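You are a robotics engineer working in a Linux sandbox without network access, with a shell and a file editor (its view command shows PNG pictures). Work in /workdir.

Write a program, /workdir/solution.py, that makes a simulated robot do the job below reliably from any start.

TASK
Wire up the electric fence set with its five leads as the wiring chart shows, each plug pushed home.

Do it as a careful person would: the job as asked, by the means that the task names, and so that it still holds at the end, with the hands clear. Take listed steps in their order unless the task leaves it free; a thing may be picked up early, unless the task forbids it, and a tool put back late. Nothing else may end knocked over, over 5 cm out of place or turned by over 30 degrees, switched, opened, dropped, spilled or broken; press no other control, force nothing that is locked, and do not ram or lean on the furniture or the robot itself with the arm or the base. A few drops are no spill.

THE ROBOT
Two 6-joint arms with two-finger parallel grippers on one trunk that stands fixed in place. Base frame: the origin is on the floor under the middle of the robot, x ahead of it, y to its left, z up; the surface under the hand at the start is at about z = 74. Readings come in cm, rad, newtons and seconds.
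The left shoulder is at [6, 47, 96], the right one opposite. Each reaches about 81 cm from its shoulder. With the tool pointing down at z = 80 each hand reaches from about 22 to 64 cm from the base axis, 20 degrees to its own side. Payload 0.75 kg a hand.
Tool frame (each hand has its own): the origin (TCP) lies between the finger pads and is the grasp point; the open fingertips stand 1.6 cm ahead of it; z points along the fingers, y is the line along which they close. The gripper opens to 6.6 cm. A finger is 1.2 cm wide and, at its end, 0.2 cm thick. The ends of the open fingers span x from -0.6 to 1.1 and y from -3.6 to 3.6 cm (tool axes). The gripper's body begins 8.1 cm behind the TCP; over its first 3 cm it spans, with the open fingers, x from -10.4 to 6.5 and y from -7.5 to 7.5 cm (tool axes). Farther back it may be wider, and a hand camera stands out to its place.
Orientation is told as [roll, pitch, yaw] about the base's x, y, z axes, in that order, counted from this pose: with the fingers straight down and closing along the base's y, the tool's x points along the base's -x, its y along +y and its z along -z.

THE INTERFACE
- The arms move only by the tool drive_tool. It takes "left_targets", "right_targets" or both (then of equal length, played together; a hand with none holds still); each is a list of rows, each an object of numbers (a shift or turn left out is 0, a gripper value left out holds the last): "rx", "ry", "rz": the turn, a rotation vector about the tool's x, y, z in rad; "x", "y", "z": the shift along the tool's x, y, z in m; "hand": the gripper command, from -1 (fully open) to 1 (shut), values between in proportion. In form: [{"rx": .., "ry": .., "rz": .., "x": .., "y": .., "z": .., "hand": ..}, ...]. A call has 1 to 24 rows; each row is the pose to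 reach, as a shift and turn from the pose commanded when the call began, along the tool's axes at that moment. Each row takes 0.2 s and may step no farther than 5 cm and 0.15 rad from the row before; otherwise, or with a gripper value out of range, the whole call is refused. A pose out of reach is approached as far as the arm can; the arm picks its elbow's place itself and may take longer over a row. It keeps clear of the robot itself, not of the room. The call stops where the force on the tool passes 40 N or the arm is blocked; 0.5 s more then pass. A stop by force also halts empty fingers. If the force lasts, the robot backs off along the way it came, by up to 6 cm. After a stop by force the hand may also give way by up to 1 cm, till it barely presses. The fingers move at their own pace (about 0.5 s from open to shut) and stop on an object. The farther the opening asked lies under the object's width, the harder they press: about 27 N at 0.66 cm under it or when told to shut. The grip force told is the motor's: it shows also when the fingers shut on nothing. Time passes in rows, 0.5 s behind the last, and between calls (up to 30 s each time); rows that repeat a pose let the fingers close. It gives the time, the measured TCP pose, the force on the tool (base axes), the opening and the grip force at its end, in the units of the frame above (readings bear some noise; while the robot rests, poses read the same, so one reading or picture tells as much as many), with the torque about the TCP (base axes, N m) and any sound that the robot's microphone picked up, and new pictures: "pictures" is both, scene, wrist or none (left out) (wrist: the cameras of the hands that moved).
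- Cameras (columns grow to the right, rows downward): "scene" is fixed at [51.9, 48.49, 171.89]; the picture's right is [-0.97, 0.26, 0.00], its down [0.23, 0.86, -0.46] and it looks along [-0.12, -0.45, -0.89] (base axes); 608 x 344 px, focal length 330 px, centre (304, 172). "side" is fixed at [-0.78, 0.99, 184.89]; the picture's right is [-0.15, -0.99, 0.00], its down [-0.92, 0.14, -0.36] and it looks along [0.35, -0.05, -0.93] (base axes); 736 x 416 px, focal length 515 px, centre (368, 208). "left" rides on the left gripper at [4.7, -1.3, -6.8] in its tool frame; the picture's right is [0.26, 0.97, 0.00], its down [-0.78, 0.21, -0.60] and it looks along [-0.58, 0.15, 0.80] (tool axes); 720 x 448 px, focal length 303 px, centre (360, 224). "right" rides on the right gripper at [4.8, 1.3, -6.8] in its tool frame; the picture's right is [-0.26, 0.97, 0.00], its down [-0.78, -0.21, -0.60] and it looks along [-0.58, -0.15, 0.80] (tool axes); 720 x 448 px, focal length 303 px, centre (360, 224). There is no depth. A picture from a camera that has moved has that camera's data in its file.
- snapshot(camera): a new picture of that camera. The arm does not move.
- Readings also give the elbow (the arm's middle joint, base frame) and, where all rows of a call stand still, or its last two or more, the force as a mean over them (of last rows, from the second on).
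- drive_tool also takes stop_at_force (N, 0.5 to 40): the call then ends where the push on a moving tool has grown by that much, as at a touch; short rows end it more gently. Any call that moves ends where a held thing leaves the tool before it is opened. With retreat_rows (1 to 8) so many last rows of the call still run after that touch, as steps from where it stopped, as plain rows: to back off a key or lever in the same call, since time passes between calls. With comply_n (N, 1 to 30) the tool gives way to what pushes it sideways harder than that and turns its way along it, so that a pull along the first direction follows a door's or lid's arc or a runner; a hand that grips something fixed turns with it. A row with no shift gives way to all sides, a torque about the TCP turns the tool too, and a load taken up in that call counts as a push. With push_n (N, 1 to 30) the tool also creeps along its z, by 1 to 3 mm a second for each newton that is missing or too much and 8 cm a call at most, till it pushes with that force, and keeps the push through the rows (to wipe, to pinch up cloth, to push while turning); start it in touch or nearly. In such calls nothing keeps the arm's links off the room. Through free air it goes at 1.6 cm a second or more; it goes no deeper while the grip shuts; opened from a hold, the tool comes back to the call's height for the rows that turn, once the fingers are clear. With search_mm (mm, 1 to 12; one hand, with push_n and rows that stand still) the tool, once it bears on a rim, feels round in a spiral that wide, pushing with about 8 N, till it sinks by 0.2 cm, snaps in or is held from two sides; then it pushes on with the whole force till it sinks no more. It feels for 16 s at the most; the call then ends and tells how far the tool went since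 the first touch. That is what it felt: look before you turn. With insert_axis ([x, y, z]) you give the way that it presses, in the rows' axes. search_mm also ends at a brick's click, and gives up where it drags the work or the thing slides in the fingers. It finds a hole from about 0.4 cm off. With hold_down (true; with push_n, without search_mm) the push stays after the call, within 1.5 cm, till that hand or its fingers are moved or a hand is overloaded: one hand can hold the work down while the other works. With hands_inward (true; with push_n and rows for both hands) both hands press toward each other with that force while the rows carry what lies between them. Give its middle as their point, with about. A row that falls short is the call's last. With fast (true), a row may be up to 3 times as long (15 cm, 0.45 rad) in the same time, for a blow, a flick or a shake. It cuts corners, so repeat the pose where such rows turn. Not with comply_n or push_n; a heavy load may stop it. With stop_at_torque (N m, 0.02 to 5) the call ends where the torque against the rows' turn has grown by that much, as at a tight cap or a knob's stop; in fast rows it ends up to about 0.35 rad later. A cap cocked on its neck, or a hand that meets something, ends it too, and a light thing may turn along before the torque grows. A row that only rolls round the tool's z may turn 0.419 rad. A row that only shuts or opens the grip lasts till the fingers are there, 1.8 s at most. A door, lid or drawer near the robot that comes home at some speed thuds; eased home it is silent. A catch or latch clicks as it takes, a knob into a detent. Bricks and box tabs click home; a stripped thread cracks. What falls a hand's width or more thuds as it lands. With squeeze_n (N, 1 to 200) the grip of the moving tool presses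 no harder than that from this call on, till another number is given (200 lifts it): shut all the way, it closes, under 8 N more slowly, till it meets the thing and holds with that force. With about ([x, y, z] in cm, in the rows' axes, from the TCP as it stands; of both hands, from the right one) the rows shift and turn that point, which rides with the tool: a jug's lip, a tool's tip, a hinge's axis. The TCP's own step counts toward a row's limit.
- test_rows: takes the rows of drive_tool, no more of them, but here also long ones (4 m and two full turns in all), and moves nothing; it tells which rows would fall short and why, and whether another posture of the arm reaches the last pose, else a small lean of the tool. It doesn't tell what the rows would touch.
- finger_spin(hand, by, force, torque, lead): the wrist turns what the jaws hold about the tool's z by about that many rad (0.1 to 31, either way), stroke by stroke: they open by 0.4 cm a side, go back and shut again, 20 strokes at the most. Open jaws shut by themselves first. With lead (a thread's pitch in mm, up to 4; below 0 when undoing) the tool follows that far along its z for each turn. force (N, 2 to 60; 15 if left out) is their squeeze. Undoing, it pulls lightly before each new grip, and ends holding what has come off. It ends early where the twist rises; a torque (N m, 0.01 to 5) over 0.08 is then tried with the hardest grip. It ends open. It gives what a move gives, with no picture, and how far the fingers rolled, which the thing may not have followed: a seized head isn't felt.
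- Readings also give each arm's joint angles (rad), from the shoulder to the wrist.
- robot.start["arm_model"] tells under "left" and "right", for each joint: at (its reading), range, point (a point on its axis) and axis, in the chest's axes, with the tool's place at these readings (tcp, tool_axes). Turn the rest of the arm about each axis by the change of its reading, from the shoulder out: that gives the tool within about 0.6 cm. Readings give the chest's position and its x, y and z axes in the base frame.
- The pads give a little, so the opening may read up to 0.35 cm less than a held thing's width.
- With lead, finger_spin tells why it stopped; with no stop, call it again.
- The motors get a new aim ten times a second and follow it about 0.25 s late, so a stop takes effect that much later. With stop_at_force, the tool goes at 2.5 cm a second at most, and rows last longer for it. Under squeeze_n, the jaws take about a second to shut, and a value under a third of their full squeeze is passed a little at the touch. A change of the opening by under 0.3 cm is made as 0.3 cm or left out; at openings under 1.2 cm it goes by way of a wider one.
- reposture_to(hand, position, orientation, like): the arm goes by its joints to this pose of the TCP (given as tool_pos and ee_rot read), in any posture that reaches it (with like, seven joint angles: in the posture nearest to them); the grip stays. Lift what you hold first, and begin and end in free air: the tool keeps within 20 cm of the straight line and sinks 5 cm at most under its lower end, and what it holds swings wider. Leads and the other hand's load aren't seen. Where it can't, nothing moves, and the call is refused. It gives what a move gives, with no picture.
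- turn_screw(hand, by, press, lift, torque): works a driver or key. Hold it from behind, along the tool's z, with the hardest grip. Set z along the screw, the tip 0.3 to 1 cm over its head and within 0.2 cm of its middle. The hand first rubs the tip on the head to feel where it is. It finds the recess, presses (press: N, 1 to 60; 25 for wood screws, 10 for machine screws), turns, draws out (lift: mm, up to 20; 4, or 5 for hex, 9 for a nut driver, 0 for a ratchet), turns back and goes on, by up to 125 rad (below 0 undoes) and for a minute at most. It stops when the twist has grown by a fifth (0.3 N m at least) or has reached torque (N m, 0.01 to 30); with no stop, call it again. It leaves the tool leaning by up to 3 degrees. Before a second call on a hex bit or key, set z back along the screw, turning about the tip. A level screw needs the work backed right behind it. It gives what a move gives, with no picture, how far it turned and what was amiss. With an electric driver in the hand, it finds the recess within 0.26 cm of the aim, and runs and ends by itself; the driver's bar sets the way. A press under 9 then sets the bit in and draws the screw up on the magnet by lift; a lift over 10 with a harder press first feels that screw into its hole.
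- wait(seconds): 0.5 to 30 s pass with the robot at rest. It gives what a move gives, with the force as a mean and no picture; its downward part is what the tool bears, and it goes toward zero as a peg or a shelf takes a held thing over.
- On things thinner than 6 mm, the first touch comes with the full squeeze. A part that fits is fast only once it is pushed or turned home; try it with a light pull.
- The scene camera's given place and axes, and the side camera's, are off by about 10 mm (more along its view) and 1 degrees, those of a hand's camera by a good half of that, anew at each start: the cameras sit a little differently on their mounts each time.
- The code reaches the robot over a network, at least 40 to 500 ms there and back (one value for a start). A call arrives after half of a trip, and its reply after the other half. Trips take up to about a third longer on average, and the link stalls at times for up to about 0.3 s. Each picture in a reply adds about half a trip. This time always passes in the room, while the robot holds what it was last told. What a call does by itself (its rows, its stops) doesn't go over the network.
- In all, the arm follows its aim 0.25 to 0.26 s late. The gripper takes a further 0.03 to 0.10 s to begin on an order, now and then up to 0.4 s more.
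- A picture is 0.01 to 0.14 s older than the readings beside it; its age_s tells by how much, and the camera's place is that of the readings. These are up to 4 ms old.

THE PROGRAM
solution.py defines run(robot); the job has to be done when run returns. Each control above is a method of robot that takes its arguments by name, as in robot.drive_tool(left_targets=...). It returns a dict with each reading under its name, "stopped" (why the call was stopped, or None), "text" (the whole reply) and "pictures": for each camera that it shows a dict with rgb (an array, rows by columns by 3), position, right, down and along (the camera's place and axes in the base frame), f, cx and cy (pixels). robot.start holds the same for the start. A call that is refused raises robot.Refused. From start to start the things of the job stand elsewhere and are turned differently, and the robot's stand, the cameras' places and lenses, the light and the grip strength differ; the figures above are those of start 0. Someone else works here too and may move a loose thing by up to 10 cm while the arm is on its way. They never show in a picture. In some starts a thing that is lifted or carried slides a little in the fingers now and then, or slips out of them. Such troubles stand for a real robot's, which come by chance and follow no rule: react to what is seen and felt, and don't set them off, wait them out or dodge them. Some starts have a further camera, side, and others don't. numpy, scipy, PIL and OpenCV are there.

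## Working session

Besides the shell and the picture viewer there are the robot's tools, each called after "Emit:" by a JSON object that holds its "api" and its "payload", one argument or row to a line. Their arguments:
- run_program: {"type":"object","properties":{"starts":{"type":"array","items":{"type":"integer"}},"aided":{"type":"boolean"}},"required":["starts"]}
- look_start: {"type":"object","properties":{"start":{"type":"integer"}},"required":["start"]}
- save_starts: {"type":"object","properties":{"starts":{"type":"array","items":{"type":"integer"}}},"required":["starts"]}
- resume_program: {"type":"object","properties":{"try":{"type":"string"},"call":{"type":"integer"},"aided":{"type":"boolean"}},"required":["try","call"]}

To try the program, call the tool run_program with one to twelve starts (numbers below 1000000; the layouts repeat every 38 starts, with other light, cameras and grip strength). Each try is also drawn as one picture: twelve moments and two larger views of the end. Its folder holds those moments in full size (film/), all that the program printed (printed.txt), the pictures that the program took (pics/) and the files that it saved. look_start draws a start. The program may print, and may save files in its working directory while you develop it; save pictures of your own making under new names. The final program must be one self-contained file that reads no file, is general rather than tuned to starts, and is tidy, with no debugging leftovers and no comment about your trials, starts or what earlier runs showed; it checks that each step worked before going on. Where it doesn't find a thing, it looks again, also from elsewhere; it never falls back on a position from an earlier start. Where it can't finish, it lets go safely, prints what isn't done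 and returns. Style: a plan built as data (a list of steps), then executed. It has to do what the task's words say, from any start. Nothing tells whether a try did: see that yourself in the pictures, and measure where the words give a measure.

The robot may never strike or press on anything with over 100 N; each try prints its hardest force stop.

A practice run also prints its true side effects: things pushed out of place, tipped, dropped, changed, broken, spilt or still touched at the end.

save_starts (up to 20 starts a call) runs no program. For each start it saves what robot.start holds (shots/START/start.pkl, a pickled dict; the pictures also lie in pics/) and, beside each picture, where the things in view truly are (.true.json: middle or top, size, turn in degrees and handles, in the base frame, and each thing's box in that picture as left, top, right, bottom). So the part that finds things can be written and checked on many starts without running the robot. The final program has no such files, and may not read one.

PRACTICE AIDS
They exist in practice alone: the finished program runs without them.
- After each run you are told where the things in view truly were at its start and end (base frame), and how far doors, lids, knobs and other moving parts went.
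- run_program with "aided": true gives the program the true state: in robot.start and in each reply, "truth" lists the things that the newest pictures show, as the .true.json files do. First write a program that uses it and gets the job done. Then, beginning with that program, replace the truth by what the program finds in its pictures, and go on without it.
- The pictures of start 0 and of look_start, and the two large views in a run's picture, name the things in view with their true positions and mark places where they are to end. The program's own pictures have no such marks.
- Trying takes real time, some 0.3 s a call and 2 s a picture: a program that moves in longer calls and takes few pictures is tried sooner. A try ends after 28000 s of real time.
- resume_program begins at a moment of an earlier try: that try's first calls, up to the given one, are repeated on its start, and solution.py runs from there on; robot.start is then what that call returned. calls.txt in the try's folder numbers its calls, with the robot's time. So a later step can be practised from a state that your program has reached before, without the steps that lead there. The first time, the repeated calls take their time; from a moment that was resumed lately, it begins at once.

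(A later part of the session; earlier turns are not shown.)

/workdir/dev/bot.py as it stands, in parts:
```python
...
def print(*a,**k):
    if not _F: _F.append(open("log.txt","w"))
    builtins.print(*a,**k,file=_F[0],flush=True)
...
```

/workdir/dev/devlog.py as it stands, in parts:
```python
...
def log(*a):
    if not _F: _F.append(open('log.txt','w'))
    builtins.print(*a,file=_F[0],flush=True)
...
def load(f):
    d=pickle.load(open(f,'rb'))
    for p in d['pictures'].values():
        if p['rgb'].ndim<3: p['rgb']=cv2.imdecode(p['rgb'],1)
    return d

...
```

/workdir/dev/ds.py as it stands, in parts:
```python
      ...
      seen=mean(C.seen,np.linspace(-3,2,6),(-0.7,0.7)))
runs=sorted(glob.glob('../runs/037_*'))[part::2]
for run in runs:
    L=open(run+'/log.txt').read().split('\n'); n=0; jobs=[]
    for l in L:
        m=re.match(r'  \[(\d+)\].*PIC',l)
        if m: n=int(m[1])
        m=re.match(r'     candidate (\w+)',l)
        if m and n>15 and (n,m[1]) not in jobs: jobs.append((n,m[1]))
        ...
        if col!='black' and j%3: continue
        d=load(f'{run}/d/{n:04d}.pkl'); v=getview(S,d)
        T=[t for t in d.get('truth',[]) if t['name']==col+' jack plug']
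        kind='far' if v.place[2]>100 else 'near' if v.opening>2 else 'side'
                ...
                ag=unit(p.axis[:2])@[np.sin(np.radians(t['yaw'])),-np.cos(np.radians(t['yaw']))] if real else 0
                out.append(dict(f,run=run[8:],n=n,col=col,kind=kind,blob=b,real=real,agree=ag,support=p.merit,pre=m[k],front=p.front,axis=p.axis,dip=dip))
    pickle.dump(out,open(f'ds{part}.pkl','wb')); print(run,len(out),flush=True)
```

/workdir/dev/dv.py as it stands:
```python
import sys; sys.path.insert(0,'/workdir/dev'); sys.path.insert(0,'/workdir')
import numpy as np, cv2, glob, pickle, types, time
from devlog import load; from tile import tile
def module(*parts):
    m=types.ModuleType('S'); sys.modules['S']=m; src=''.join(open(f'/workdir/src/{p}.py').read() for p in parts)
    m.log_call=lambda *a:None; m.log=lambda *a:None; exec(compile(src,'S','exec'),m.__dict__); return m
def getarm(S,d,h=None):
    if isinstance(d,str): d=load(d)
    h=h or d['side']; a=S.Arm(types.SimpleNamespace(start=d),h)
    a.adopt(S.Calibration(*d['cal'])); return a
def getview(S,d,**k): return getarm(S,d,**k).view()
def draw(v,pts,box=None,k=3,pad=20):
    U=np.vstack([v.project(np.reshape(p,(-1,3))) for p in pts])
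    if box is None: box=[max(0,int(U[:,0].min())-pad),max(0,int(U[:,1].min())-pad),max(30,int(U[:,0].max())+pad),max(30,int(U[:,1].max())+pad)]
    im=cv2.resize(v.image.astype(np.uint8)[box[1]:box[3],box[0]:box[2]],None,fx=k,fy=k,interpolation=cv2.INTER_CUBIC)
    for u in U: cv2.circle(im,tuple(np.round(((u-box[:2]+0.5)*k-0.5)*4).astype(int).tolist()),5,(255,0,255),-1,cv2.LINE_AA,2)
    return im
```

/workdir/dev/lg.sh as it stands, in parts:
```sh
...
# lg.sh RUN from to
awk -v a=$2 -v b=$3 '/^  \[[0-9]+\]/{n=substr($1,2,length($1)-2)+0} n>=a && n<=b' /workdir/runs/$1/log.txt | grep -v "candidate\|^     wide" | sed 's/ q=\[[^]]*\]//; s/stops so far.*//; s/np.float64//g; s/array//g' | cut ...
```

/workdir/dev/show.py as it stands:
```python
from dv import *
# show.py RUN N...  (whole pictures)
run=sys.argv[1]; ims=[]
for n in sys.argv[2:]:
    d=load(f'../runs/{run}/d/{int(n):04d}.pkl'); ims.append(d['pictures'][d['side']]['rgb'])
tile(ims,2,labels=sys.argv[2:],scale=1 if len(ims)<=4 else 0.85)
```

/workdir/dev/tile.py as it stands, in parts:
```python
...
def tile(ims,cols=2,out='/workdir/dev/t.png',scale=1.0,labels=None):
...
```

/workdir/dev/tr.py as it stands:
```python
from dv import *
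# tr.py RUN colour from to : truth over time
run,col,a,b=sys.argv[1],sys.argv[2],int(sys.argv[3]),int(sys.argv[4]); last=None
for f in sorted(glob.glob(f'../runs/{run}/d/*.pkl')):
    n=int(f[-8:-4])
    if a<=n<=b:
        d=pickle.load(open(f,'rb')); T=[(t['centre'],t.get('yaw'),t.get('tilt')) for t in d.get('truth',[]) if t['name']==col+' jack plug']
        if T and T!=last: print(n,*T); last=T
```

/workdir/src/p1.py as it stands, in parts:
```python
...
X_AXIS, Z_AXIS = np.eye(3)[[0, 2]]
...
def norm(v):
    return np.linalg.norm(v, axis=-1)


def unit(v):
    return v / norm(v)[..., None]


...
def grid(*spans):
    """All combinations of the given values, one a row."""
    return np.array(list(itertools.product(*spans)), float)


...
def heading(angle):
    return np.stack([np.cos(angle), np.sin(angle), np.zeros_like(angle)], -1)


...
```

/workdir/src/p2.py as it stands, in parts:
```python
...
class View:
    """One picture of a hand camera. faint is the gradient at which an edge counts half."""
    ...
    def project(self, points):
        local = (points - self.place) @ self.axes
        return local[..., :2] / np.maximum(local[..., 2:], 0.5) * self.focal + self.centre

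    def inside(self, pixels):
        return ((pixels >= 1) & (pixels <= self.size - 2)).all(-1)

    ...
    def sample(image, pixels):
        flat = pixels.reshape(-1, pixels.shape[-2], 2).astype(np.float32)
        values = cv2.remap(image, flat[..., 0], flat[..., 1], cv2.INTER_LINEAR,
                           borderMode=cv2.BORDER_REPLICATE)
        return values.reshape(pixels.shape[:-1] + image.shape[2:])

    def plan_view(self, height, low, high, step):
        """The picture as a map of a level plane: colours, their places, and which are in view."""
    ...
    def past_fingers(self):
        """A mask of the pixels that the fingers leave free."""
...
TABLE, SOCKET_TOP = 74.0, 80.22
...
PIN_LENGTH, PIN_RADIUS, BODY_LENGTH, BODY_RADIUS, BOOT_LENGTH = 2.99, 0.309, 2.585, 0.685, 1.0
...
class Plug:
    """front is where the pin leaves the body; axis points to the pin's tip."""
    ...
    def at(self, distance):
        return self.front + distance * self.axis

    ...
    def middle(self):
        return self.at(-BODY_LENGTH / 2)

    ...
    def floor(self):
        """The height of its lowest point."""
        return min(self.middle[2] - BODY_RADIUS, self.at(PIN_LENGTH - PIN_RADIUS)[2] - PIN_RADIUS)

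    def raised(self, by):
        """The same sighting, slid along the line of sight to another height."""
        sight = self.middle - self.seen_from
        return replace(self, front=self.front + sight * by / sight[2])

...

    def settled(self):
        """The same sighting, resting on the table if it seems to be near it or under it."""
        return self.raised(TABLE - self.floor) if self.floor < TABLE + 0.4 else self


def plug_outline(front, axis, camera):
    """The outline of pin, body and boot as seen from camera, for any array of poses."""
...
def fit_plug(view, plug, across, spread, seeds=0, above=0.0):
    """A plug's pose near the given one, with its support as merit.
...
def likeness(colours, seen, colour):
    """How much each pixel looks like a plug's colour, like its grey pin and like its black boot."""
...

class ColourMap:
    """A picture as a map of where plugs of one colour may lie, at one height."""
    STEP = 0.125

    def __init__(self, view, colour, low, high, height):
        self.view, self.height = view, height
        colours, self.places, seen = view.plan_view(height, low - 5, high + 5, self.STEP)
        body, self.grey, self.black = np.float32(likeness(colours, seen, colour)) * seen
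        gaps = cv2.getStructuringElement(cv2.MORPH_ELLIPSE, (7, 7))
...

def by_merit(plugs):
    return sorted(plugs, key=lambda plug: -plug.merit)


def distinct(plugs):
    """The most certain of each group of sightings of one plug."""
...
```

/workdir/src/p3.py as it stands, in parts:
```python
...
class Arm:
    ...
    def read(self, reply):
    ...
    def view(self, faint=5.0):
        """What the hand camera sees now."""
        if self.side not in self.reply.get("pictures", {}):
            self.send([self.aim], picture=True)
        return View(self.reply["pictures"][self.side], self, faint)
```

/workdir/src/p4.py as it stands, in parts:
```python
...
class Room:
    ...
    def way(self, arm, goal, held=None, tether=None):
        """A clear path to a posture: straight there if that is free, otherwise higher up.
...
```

```bash
cd /workdir/dev; python - <<'E'
s=open('ds.py').read()
s=s.replace("                out.append(","                if real:\n                    c=np.array(t['centre']); q=p.raised(c[2]-p.at(-0.3)[2]); ag=abs(ag)*np.sign((c-q.middle)[:2]@p.axis[:2])\n                out.append(")
open('ds.py','w').write(s)
E
(OMP_NUM_THREADS=1 python ds.py 0 > ds0.log 2>&1 &) ; OMP_NUM_THREADS=1 python ds.py 1 >/dev/null; sleep 12; python ds_e.py | sed 's/np.float64//g'
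```

```text
black ['body', 'metal', 'cpin', 'cfar', 'boot', 'bpin', 'cord', 'support']
right far   51  0.56/ 0.95/ 1.00|  0.29/ 0.72/ 0.93|  0.00/ 0.00/ 0.18|  0.00/ 0.00/ 0.00|  0.44/ 1.00/ 1.00|  0.00/ 0.00/ 0.07|  0.00/ 0.12/ 0.65|  0.37/ 0.61/ 0.68|
right side  28  0.23/ 0.91/ 1.00| -0.29/ 0.58/ 0.97|  0.00/ 0.01/ 0.20|  0.00/ 0.00/ 0.00|  0.00/ 1.00/ 1.00|  0.00/ 0.00/ 0.46|  0.00/ 0.21/ 0.45|  0.40/ 0.59/ 0.72|
right near  49  0.65/ 1.00/ 1.00|  0.28/ 0.57/ 0.90|  0.00/ 0.01/ 0.85|  0.00/ 0.00/ 0.03|  0.42/ 1.00/ 1.00|  0.00/ 0.00/ 0.63|  0.05/ 0.21/ 0.62|  0.42/ 0.67/ 0.75|
rev   far   51  0.58/ 0.92/ 1.00|  0.00/ 0.24/ 0.86|  0.00/ 0.27/ 1.00|  0.00/ 0.00/ 0.71|  0.00/ 0.00/ 0.81|  0.08/ 0.97/ 1.00|  0.00/ 0.00/ 0.21|  0.40/ 0.51/ 0.58|
rev   side  26  0.52/ 0.76/ 1.00| -0.15/ 0.43/ 0.90|  0.00/ 0.42/ 1.00|  0.00/ 0.01/ 1.00|  0.00/ 0.13/ 1.00|  0.00/ 1.00/ 1.00|  0.00/ 0.00/ 0.62|  0.40/ 0.48/ 0.62|
rev   near  48  0.67/ 1.00/ 1.00|  0.19/ 0.54/ 0.99|  0.09/ 0.82/ 1.00|  0.00/ 0.13/ 1.00|  0.00/ 0.00/ 0.98|  0.35/ 1.00/ 1.00|  0.00/ 0.00/ 0.96|  0.35/ 0.49/ 0.58|
none  far  232 -0.49/ 0.50/ 0.99| -0.49/ 0.16/ 0.85|  0.00/ 0.38/ 1.00|  0.00/ 0.00/ 1.00|  0.00/ 0.74/ 1.00|  0.00/ 0.67/ 1.00|  0.00/ 0.39/ 1.00|  0.15/ 0.28/ 0.46|
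none  side 167 -0.05/ 0.48/ 0.89| -0.45/ 0.13/ 0.88|  0.00/ 0.38/ 1.00|  0.00/ 0.00/ 1.00|  0.00/ 0.77/ 1.00|  0.00/ 0.59/ 1.00|  0.00/ 0.29/ 1.00|  0.02/ 0.24/ 0.53|
none  near  25 -0.05/ 0.60/ 1.00| -0.05/ 0.29/ 0.62|  0.00/ 0.35/ 1.00|  0.00/ 0.00/ 1.00|  0.00/ 0.48/ 1.00|  0.00/ 0.05/ 1.00|  0.00/ 0.01/ 1.00|  0.01/ 0.06/ 0.33|
others ['body', 'metal', 'cpin', 'cfar', 'boot', 'bpin', 'cord', 'support']
right far   38  0.98/ 1.00/ 1.00|  0.51/ 0.72/ 0.96|  0.00/ 0.00/ 0.00|  0.00/ 0.00/ 0.00|  0.51/ 0.99/ 1.00|  0.00/ 0.00/ 0.13|  0.03/ 0.53/ 0.95|  0.53/ 0.58/ 0.67|
right side  28  0.88/ 1.00/ 1.00|  0.53/ 0.79/ 1.00|  0.00/ 0.00/ 0.00|  0.00/ 0.00/ 0.00|  0.42/ 1.00/ 1.00|  0.00/ 0.00/ 0.55|  0.00/ 0.42/ 0.91|  0.54/ 0.68/ 0.78|
right near  54  0.94/ 1.00/ 1.00|  0.30/ 0.76/ 0.98|  0.00/ 0.00/ 0.41|  0.00/ 0.00/ 0.38|  0.12/ 1.00/ 1.00|  0.00/ 0.00/ 0.19|  0.09/ 0.44/ 0.81|  0.54/ 0.68/ 0.79|
rev   far   38  0.96/ 1.00/ 1.00|  0.00/ 0.05/ 0.60|  0.00/ 0.42/ 0.99|  0.00/ 0.52/ 1.00|  0.00/ 0.00/ 0.31|  0.38/ 0.97/ 1.00|  0.00/ 0.00/ 0.00|  0.40/ 0.50/ 0.61|
rev   side  28  0.86/ 1.00/ 1.00| -0.00/ 0.09/ 0.41|  0.00/ 0.27/ 0.91|  0.00/ 0.00/ 1.00|  0.00/ 0.00/ 0.59|  0.09/ 1.00/ 1.00|  0.00/ 0.00/ 0.00|  0.46/ 0.57/ 0.67|
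rev   near  53  0.95/ 1.00/ 1.00|  0.03/ 0.17/ 0.60|  0.02/ 0.25/ 0.82|  0.00/ 0.57/ 1.00|  0.00/ 0.00/ 0.19|  0.10/ 1.00/ 1.00|  0.00/ 0.00/ 0.00|  0.47/ 0.55/ 0.64|
none  far   40 -0.18/ 0.33/ 0.53| -0.31/ 0.00/ 0.29|  0.00/ 0.00/ 0.97|  0.00/ 0.00/ 0.56|  0.00/ 0.00/ 0.78|  0.00/ 0.00/ 0.40|  0.00/ 0.00/ 0.84|  0.19/ 0.40/ 0.51|
none  side  13 -0.14/ 0.38/ 0.66| -0.51/ 0.00/ 0.29|  0.00/ 0.00/ 0.68|  0.00/ 0.00/ 0.48|  0.00/ 0.00/ 0.00|  0.00/ 0.00/ 0.32|  0.00/ 0.23/ 0.61|  0.39/ 0.47/ 0.54|
none  near   6  0.33/ 0.37/ 0.48| -0.14/-0.00/ 0.02|  0.00/ 0.19/ 0.92|  0.00/ 0.03/ 0.40|  0.00/ 0.00/ 0.45|  0.00/ 0.00/ 0.52|  0.00/ 0.26/ 0.79|  0.10/ 0.28/ 0.35|
old 241 [((0.0), (0.0), '12', 599, 'bla'), ((0.0), (0.0), '15', 634, 'bla'), ((0.0), (0.0), '15', 640, 'bla'), ((0.0), (0.0), '20', 432, 'bla'), ((0.0), (0.0), '20', 433, 'bla'), ((0.0), (0.0), '23', 538, 'bla'), ((0.0), (0.0), '23', 544, 'bla')]
   neg [((0.59), '4', 798, 'bla'), ((0.46), '30', 616, 'bla'), ((0.45), '30', 669, 'bla'), ((0.44), '30', 669, 'bla'), ((0.43), '23', 538, 'bla'), ((0.41), '15', 640, 'bla'), ((0.4), '3', 557, 'bla'), ((0.38), '0', 566, 'bla')]
   pos [((0.0), '12', 342, 'red'), ((0.0), '12', 342, 'red'), ((0.0), '12', 599, 'bla'), ((0.0), '15', 634, 'bla'), ((0.0), '15', 640, 'bla'), ((0.0), '20', 432, 'bla'), ((0.0), '20', 433, 'bla'), ((0.0), '23', 538, 'bla'), ((0.0), '23', 544, 'bla'), ((0.0), '3', 467, 'bla')]
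old nogate 241 [((0.0), (0.0), '23', 538, 'bla'), ((0.09), (0.03), '12', 599, 'bla'), ((0.37), (0.11), '4', 703, 'bla'), ((0.51), (0.18), '20', 432, 'bla'), ((0.67), (0.24), '20', 433, 'bla'), ((0.79), (0.25), '15', 634, 'bla'), ((0.84), (0.23), '15', 640, 'bla')]
   neg [((0.59), '4', 798, 'bla'), ((0.46), '30', 616, 'bla'), ((0.45), '30', 669, 'bla'), ((0.44), '30', 669, 'bla'), ((0.43), '23', 538, 'bla'), ((0.42), '20', 508, 'bla'), ((0.41), '4', 708, 'bla'), ((0.41), '15', 640, 'bla')]
   pos [((0.0), '23', 538, 'bla'), ((0.03), '12', 599, 'bla'), ((0.11), '4', 703, 'bla'), ((0.18), '20', 432, 'bla'), ((0.23), '15', 640, 'bla'), ((0.24), '20', 433, 'bla'), ((0.25), '15', 634, 'bla'), ((0.26), '23', 544, 'bla'), ((0.29), '12', 342, 'red'), ((0.3), '12', 342, 'red')]
sup 241 [((0.4), (0.22), '4', 703, 'bla'), ((0.81), (0.34), '23', 544, 'bla'), ((0.82), (0.42), '3', 467, 'bla'), ((0.83), (0.42), '3', 467, 'bla'), ((0.9), (0.48), '4', 706, 'bla'), ((0.98), (0.63), '6', 16, 'yel'), ((0.99), (0.58), '6', 90, 'yel')]
   neg [((0.61), '12', 644, 'bla'), ((0.59), '9', 650, 'bla'), ((0.58), '3', 557, 'bla'), ((0.57), '20', 431, 'bla'), ((0.55), '3', 16, 'yel'), ((0.54), '20', 431, 'bla'), ((0.53), '20', 507, 'bla'), ((0.53), '3', 557, 'bla')]
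   pos [((0.22), '4', 703, 'bla'), ((0.34), '23', 544, 'bla'), ((0.4), '15', 751, 'bla'), ((0.42), '15', 749, 'bla'), ((0.42), '3', 467, 'bla'), ((0.42), '3', 467, 'bla'), ((0.42), '20', 433, 'bla'), ((0.45), '20', 432, 'bla'), ((0.47), '6', 487, 'red'), ((0.48), '4', 799, 'bla')]
new 241 [((-0.15), (-0.06), '20', 432, 'bla'), ((0.06), (0.01), '23', 538, 'bla'), ((0.07), (0.03), '20', 433, 'bla'), ((0.14), (0.02), '12', 599, 'bla'), ((0.83), (0.25), '15', 634, 'bla'), ((0.9), (0.39), '3', 467, 'bla'), ((1.08), (0.26), '23', 544, 'bla')]
   neg [((0.48), '23', 618, 'bla'), ((0.47), '12', 644, 'bla'), ((0.41), '30', 616, 'bla'), ((0.4), '4', 798, 'bla'), ((0.38), '12', 644, 'bla'), ((0.38), '4', 707, 'bla'), ((0.36), '20', 91, 'yel'), ((0.36), '0', 567, 'bla')]
   pos [((-0.06), '20', 432, 'bla'), ((0.01), '23', 538, 'bla'), ((0.02), '12', 599, 'bla'), ((0.03), '20', 433, 'bla'), ((0.12), '4', 703, 'bla'), ((0.23), '15', 640, 'bla'), ((0.25), '15', 634, 'bla'), ((0.26), '23', 544, 'bla'), ((0.29), '12', 342, 'red'), ((0.3), '12', 342, 'red')]
new2 241 [((-0.04), (-0.02), '20', 432, 'bla'), ((0.11), (0.02), '23', 538, 'bla'), ((0.16), (0.07), '20', 433, 'bla'), ((0.17), (0.03), '12', 599, 'bla'), ((0.95), (0.29), '15', 634, 'bla'), ((0.96), (0.11), '4', 703, 'bla'), ((0.96), (0.41), '3', 467, 'bla')]
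   neg [((0.52), '23', 618, 'bla'), ((0.52), '12', 644, 'bla'), ((0.49), '4', 798, 'bla'), ((0.45), '30', 616, 'bla'), ((0.44), '20', 508, 'bla'), ((0.42), '4', 707, 'bla'), ((0.42), '12', 644, 'bla'), ((0.41), '30', 669, 'bla')]
   pos [((-0.02), '20', 432, 'bla'), ((0.02), '23', 538, 'bla'), ((0.03), '12', 599, 'bla'), ((0.07), '20', 433, 'bla'), ((0.11), '4', 703, 'bla'), ((0.23), '15', 640, 'bla'), ((0.26), '23', 544, 'bla'), ((0.29), '15', 634, 'bla'), ((0.31), '12', 342, 'red'), ((0.31), '12', 342, 'red')]
```

```bash
cd /workdir/dev; python - <<'E'
from dv import *
S=module('p1','p2','p3')
D=pickle.load(open('ds0.pkl','rb'))+pickle.load(open('ds1.pkl','rb'))
ims=[];lab=[]
for r,n,pos in [(20,432,1),(23,538,1),(20,433,1),(12,599,1),(15,634,1),(3,467,1),(23,544,1),(4,703,1),(15,640,1),(3,557,1),(15,751,1),(15,749,1),(23,618,0),(12,644,0),(30,616,0),(4,798,0),(4,707,0),(0,567,0),(30,669,0),(20,508,0)]:
    G=[d for d in D if d['run']==f'037_start{r}' and d['n']==n and (d['real'] and d['agree']>0.8 if pos else not d['real'])]
    if not G: continue
    d=G[0] if pos else max(G,key=lambda d:d['support']*(d['body']+0.4*d['metal']+0.2*d['boot']-0.25*d['cpin']))
    v=getview(S,f'../runs/037_start{r}/d/{n:04d}.pkl'); P=S.plug_outline(d['front'],d['axis'],v.place)[0]
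    c=v.project(d['front']).astype(int); h=int(max(50,np.ptp(v.project(P),axis=0).max()*0.75))
    im=cv2.copyMakeBorder(v.image.astype(np.uint8),200,200,200,200,0)[200+c[1]-h:200+c[1]+h,200+c[0]-h:200+c[0]+h]; im=cv2.resize(im,(240,240),interpolation=cv2.INTER_CUBIC)
    for u in v.project(P)[::3]: cv2.circle(im,tuple(((u-c+h+0.5)*120/h).astype(int).tolist()),1,(255,0,255),-1)
    ims.append(im); lab.append(f"{r}:{n} b{d['body']:.1f} m{d['metal']:.1f} s{d['support']:.2f}")
tile(ims,5,labels=lab,scale=1)
E
```

```text
(no output)
```

View /workdir/dev/t.png

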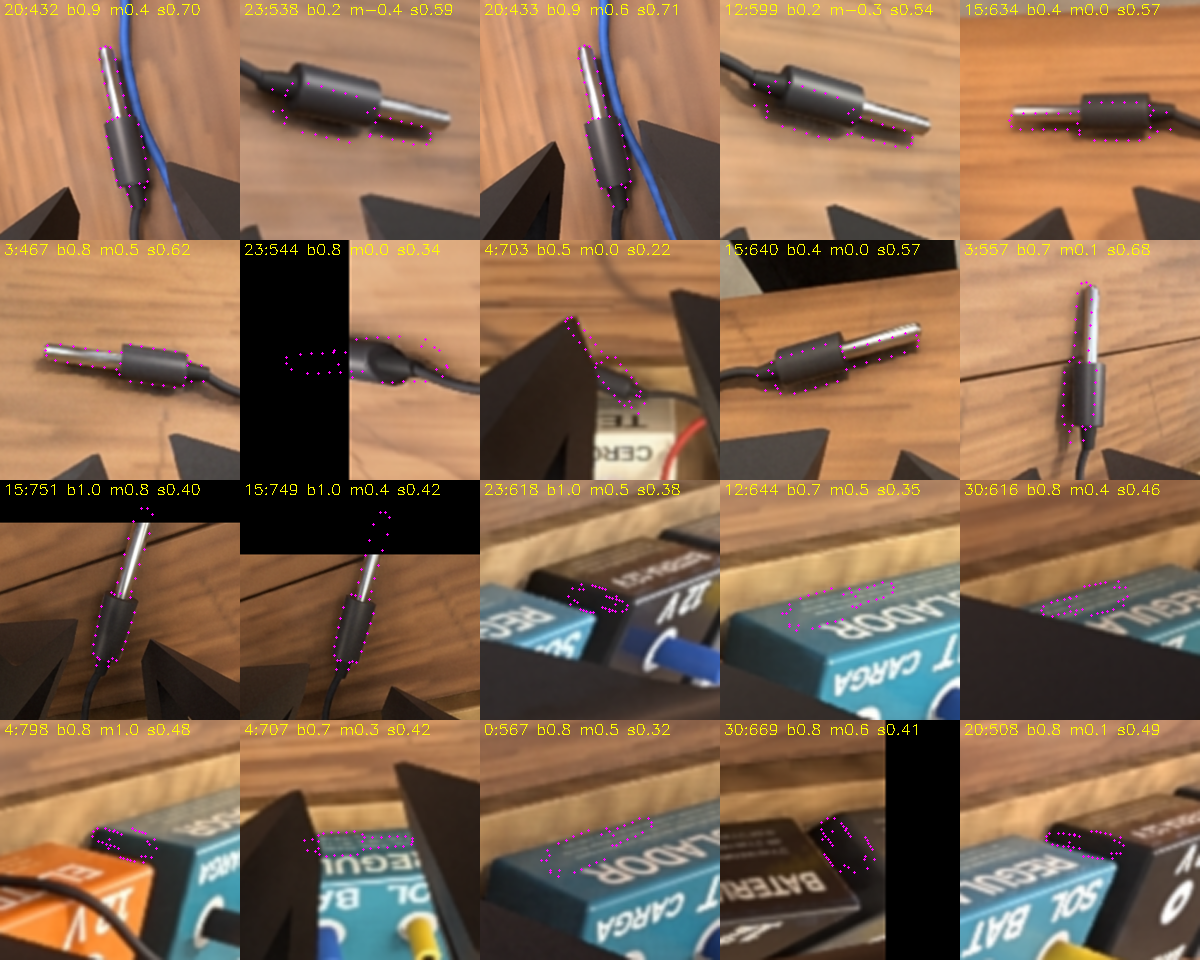

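```bash
cd /workdir; cp -r src src_037; python - <<'E'
import re
p='src/p2.py'; s=open(p).read()
a=s.index('class ColourMap:'); b=s.index('def by_merit(plugs):')
new='''class PlugFinder:
    """A picture as a map of where plugs of one colour lie on a level floor, within a rectangle."""
    STEP = 0.125

    def __init__(self, view, colour, low, high, floor):
        self.view, self.height = view, floor + BODY_RADIUS
        colours, self.places, seen = view.plan_view(self.height, low - 5, high + 5, self.STEP)
        body, self.grey, self.black = np.float32(likeness(colours, seen, colour)) * seen
        gaps = cv2.getStructuringElement(cv2.MORPH_ELLIPSE, (7, 7))
        self.body, self.seen = cv2.morphologyEx(body, cv2.MORPH_CLOSE, gaps), np.float32(seen)
        self.within = ((self.places[..., :2] >= low) & (self.places[..., :2] <= high)).all(-1)

    def blobs(self):
        """The middles of patches of the colour that are about as large as a plug's body."""
        near, far = (cv2.GaussianBlur(self.body, (0, 0), cm / self.STEP) for cm in (0.45, 1.2))
        blob = near - far
        peaks = (blob == cv2.dilate(blob, np.ones((17, 17)))) & (blob > 0.25) & self.within
        return self.places[peaks][np.argsort(-blob[peaks])[:6]]

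    def colour_merit(self, fronts, axes):
        """How well the colours suit plugs in these poses; 0 where they do not."""
        camera = self.view.place
        sides = unit(np.cross(fronts - camera, axes))

        def mean(image, alongs, acrosses=(0,)):
            along, across = grid(alongs, acrosses).T[..., None]
            rays = fronts[:, None] + along * axes[:, None] + across * sides[:, None] - camera
            spots = camera + rays * (self.height - camera[2]) / np.minimum(rays[..., 2:], -0.1)
            return View.sample(image, (spots - self.places[0, 0])[..., 1::-1] / self.STEP).mean(1)

        length, pin = np.linspace(-2.4, -0.25, 6), np.linspace(0.9, 2.7, 6)
        body = mean(self.body, length, (-0.45, 0, 0.45)) - mean(self.body, length, (-1.2, 1.2))
        metal = mean(self.grey, pin, (-0.15, 0.15)) - mean(self.grey, pin, (-0.9, 0.9))
        cord = mean(self.body, pin) + mean(self.body, (3.6, 4.0))
        boot = mean(self.black, (-3.0, -3.3)) - mean(self.black, (0.4, 0.7))
        ends = 0.4 * metal - 0.25 * cord + 0.3 * boot
        in_view = mean(self.seen, np.linspace(-3, 2, 6), (-0.7, 0.7)) > 0.7
        return (body + ends) * (in_view & (body > 0.45) & (ends > 0.08))

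    def fit(self, plug, spread, least=0.0):
        """The pose near a plug's that suits edges and colours best; edges may be a shadow's.

        least is the colour merit that is granted in any case.
        """
        across, fits = unit(np.cross(plug.middle - self.view.place, plug.axis)), []
        for seeds in (0, 1):
            fit = fit_plug(self.view, plug, across, spread, seeds)
            colours = max(least, self.colour_merit(fit.front[None], fit.axis[None])[0])
            log("     candidate", fit.middle, fit.axis, "dip %.2f colour %.2f support %.2f" % (plug.dip, colours, fit.merit))  #D
            fits.append(replace(fit, merit=fit.merit * colours * (fit.merit > 0.27)))
        return by_merit(fits)[0]

    def readings(self, blob, dip):
        """The best fits of a plug at one slant to a blob, pointing either way."""
        turn, slide, sway = grid(np.radians(range(0, 360, 6)), np.linspace(-0.9, 0.9, 7),
                                 (-0.15, 0, 0.15)).T[..., None]
        ray, axes = blob - self.view.place, np.cos(dip) * heading(turn[:, 0]) - np.sin(dip) * Z_AXIS
        fronts = (blob + ray / ray[2] * rise_at(dip) + (slide + BODY_LENGTH / 2) * axes
                  + sway * unit(np.cross(ray, axes)))
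        merits = self.colour_merit(fronts, axes)
        reversed_ones = np.cos(turn[:, 0] - turn[merits.argmax()]) < 0
        for k in {merits.argmax(), (merits * reversed_ones).argmax()}:
            if merits[k] > 0.75 * merits.max():
                spread = (0.4, 0.3, 0.3 + 1.2 * dip, 0.12, 0.06 + 0.25 * dip)
                plug = self.fit(Plug(fronts[k], axes[k]), spread)
                if plug.merit > 0 and abs(plug.dip - dip) < 0.4:
                    yield replace(plug, merit=plug.merit * (1 - 0.2 * dip))

    def find(self, dips):
        """The plugs in view, the most certain first."""
        return distinct(plug for blob in self.blobs() for dip in dips
                        for plug in self.readings(blob, dip))


def rise_at(dip):
    """How high the cord holds the middle of a slanting plug whose pin rests on the floor."""
    return max(0, 4 * np.sin(dip) - 0.4)


'''
s=s[:a]+new+s[b:]
s=s.replace('''    def settled(self):
        """The same sighting, resting on the table if it seems to be near it or under it."""
        return self.raised(TABLE - self.floor) if self.floor < TABLE + 0.4 else self
''','''    def settled(self, floor):
        """The same sighting, resting on a floor if it seems to be near it or under it."""
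        return self.raised(floor - self.floor) if self.floor < floor + 0.4 else self
''')
open(p,'w').write(s)
E
sed -n 170,192p src/p2.py
cat > dev/ds2.py <<'E'
# the finder on all recorded views: which true plugs are found, reversed, missed; false ones
from dv import *
import re
S=module('p1','p2','p3'); norm=S.norm
part=int(sys.argv[1]); out=[]
for run in sorted(glob.glob('../runs/037_*'))[part::2]:
    L=open(run+'/log.txt').read().split('\n'); n=0; jobs=[]
    board=np.array(re.findall(r'-?[\d.]+',[l for l in L if l.startswith('board')][0].split(']')[0]),float)
    for l in L:
        m=re.match(r'  \[(\d+)\].*PIC',l)
        if m: n=int(m[1])
        m=re.match(r'     candidate (\w+)',l)
        if m and n>15 and (n,m[1]) not in jobs: jobs.append((n,m[1]))
    for j,(n,col) in enumerate(jobs):
        if col!='black' and j%2: continue
        d=load(f'{run}/d/{n:04d}.pkl'); v=getview(S,d)
        T=[t for t in d.get('truth',[]) if t['name']==col+' jack plug' and t['centre'][2]<78]
        kind='far' if v.place[2]>100 else 'near' if v.opening>2 else 'side'
        c=v.tool_place[:2]; low,high=(c-8,c+8) if kind=='near' else (np.array([board[0]-33,-85.]),np.array([board[0]-2.5,50.]))
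        P=S.PlugFinder(v,col,low,high,74.0).find(S.DIPS)
        used=set()
        for t in T:
            ce=np.array(t['centre']); px=v.project(ce)
            if not v.inside(px) or (kind=='near' and norm(ce[:2]-c)>8) or not v.past_fingers()[int(px[1]),int(px[0])]: continue
            Q=[(norm((p.raised(ce[2]-p.at(-0.3)[2]).middle-ce)[:2]),i) for i,p in enumerate(P)]; Q=[q for q in Q if q[0]<2.6]
            if not Q: out.append((run[17:],n,col,kind,'miss',0,px.round())); continue
            i=min(Q)[1]; used.add(i); p=P[i]; q=p.raised(ce[2]-p.at(-0.3)[2])
            out.append((run[17:],n,col,kind,'ok' if (ce-q.middle)[:2]@p.axis[:2]>0 else 'rev',round(float(p.merit),2),px.round()))
        out+=[(run[17:],n,col,kind,'false',round(float(p.merit),2),p.middle.round(1)) for i,p in enumerate(P) if i not in used]
pickle.dump(out,open(f'ds{part}.pkl','wb'))
E
cd dev; (OMP_NUM_THREADS=1 python ds2.py 0 > ds0.log 2>&1 &) ; time OMP_NUM_THREADS=1 python ds2.py 1; sleep 25; cat ds0.log; python - <<'E'
import pickle,collections,numpy as np
D=pickle.load(open('ds0.pkl','rb'))+pickle.load(open('ds1.pkl','rb'))
print(collections.Counter((d[3],d[4]) for d in D))
for d in D:
    if d[4] in('miss','rev') or d[4]=='ok' and d[5]<0.55 or d[4]=='false' and d[5]>0.38: print(*d)
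E
```

```text
    """Where the camera truly sits, from the fingertips at several openings, and the support."""
    spread = (0.45, 0.35, 0.55)
    return fit_outline(views, finger_outline, search_outline(views, finger_outline, spread), spread)


# ------------------------------------------------------------------------------------ the board

TABLE, SOCKET_TOP = 74.0, 80.22
RING_RADIUS, HOLE_RADIUS = 1.11, 0.366
# The sockets from the robot's left to its right: name, distance along the row, and the warmth
# (red less blue, over their sum) of the box that carries it.
SOCKETS = [
    ("PAINEL SOL", 0.0, 0.05), ("BATERIA 12 V", 10.5, 0.05),
    ("REGULADOR SOL", 21.3, -0.45), ("REGULADOR BAT", 26.5, -0.45), ("REGULADOR CARGA", 31.7, -0.45),
    ("ELETRIFICADOR 12 V", 40.8, 0.7), ("ELETRIFICADOR CERCA", 47.5, 0.7),
    ("ELETRIFICADOR TERRA", 53.2, 0.7), ("TESTE CERCA", 64.0, 0.12), ("TESTE TERRA", 70.0, 0.12),
]
SOCKET_NAMES, ROW, BOX_WARMTH = (np.array(column) for column in zip(*SOCKETS))
NOMINAL_BOARD = np.array([55.0, 27, 0])  # only for keeping clear of it till it has been seen


def socket_row(board):
    """The sockets' places for a board at (x, y of the first socket, turn)."""
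Counter({('near', 'ok'): 130, ('far', 'ok'): 102, ('side', 'ok'): 79, ('far', 'false'): 12, ('side', 'false'): 7, ('side', 'miss'): 2, ('side', 'rev'): 2, ('far', 'miss'): 2, ('near', 'false'): 1})
15 640 black side miss 0 [ 59. 124.]
30 616 black side false 0.43 [48.4  5.7 74.6]
6 310 green side miss 0 [690. 241.]
6 418 green side ok 0.52 [368. 108.]
3 467 black side rev 0.46 [704. 162.]
4 702 black far miss 0 [322. 167.]
4 702 black far miss 0 [168. 234.]
4 704 black far ok 0.43 [146. 182.]
4 705 black far ok 0.39 [162. 261.]
4 706 black far ok 0.34 [124. 128.]
4 707 black far ok 0.34 [  2. 204.]
4 708 black far ok 0.35 [  8. 298.]
4 710 black far ok 0.5 [251. 183.]
4 711 black side rev 0.29 [ 57. 292.]
real	1m48.083s
user	1m46.431s
sys	0m0.895s
```

```bash
cd /workdir/dev; python show.py 037_start4 702 710; python tr.py 037_start4 black 1 712 | tail -8
```

```text
641 ([27.4, -9.0, 74.7], 40.0, 90) ([43.0, -32.7, 74.8], 90.0, 81)
643 ([34.8, -15.6, 74.7], 63.0, 82) ([44.8, -37.1, 76.4], -29.0, 65)
644 ([34.8, -15.6, 74.7], 63.0, 82) ([44.9, -37.1, 76.4], -33.0, 65)
645 ([35.3, -16.1, 74.7], 62.0, 82) ([44.9, -37.5, 76.4], -44.0, 62)
660 ([35.3, -15.9, 74.7], 68.0, 82) ([45.0, -37.6, 76.4], -44.0, 68)
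679 ([35.3, -15.8, 74.7], 68.0, 82) ([44.9, -37.5, 76.4], -45.0, 67)
683 ([35.0, -15.5, 74.7], 69.0, 82) ([44.9, -37.7, 76.4], -47.0, 68)
701 ([34.9, -15.0, 74.7], 71.0, 82) ([44.9, -37.6, 76.4], -45.0, 71)
```

View /workdir/dev/t.png

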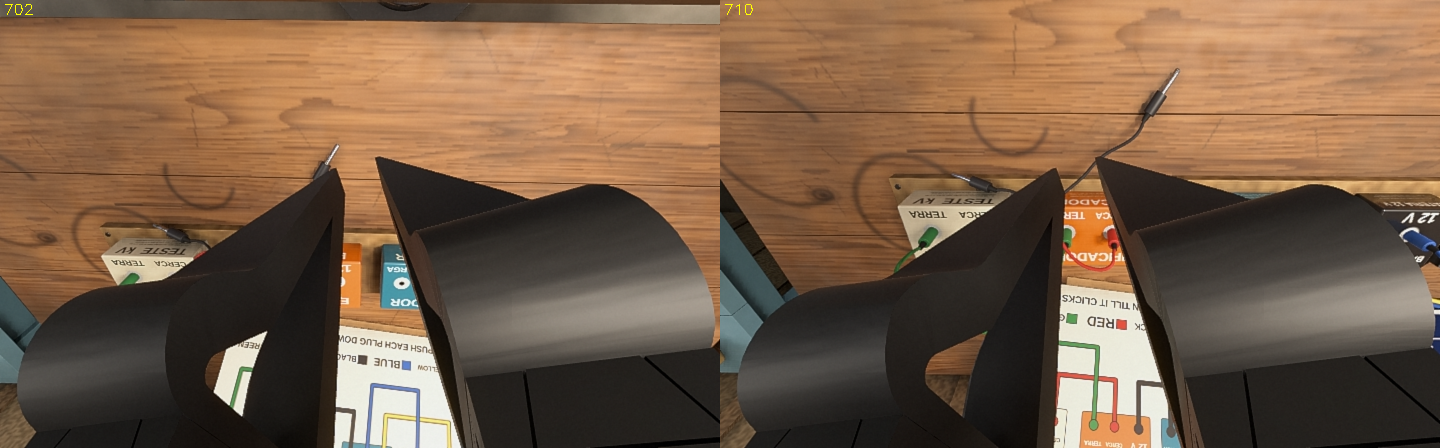

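```bash
cd /workdir/dev; cat > drag.py <<'E'
from dv import *
import re
for run in sorted(sum((glob.glob('../runs/'+g) for g in sys.argv[1:]),[])):
    L=open(run+'/log.txt').read().split('\n'); n=0; work={}; cur=None; order=[]
    for l in L:
        m=re.match(r'  \[(\d+)\]',l)
        if m: n=int(m[1]); work[n]=cur
        m=re.match(r'plug in (\w+)',l)
        if m: cur=m[1]; order+=[cur]*(cur not in order)
    last={}; moved={}
    for f in sorted(glob.glob(run+'/d/*.pkl')):
        n=int(f[-8:-4]); d=pickle.load(open(f,'rb'))
        for col in ('yellow','blue','black','red','green'):
            P=np.array([t['centre'] for t in d.get('truth',[]) if t['name']==col+' jack plug'])
            if len(P)==2:
                if col in last and col!=work.get(n) and col!=work.get(last[col][1]):
                    x=min(np.linalg.norm(P-last[col][0],axis=1).max(),np.linalg.norm(P[::-1]-last[col][0],axis=1).max())
                    if x>0.5: k=(work.get(n),col); moved[k]=moved.get(k,0)+x
                last[col]=(P,n)
    print(run[8:],order,{f'{a}>{b}':round(float(x),1) for (a,b),x in moved.items() if x>1.5})
E
python drag.py '037*' '029*' '024*'
```

```text
024_start0 ['blue', 'green', 'yellow', 'black', 'red'] {}
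024_start2 ['green', 'yellow', 'blue', 'red', 'black'] {}
024_start35 ['green', 'yellow', 'red', 'black', 'blue'] {}
024_start7 ['yellow', 'green', 'blue', 'red', 'black'] {}
029_start12 ['yellow', 'green', 'red', 'blue', 'black'] {'green>red': 14.7}
029_start2 ['green', 'yellow', 'blue', 'red', 'black'] {'blue>yellow': 6.2}
029_start20 ['yellow', 'green', 'red', 'black', 'blue'] {}
029_start27 ['yellow', 'green', 'red', 'blue', 'black'] {}
029_start4 ['green', 'yellow', 'blue', 'red', 'black'] {'red>black': 31.1}
029_start5 ['green', 'yellow', 'blue', 'red', 'black'] {}
029_start7 ['yellow', 'green', 'blue', 'red', 'black'] {}
029_start9 ['yellow', 'green', 'red', 'blue', 'black'] {'red>green': 6.8}
037_start0 ['blue', 'green', 'yellow', 'black', 'red'] {}
037_start12 ['yellow', 'green', 'red', 'blue', 'black'] {'green>red': 22.6}
037_start15 ['yellow', 'green', 'red', 'blue', 'black'] {}
037_start20 ['yellow', 'green', 'red', 'black', 'blue'] {'black>blue': 8.7}
037_start23 ['green', 'yellow', 'red', 'blue', 'black'] {}
037_start3 ['yellow', 'green', 'red', 'black', 'blue'] {}
037_start30 ['yellow', 'green', 'red', 'blue', 'black'] {}
037_start4 ['yellow', 'green', 'blue', 'red', 'black'] {'red>black': 21.7}
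037_start6 ['yellow', 'blue', 'green', 'red', 'black'] {'green>red': 19.3, 'red>green': 49.1}
037_start9 ['green', 'yellow', 'red', 'blue', 'black'] {}
```

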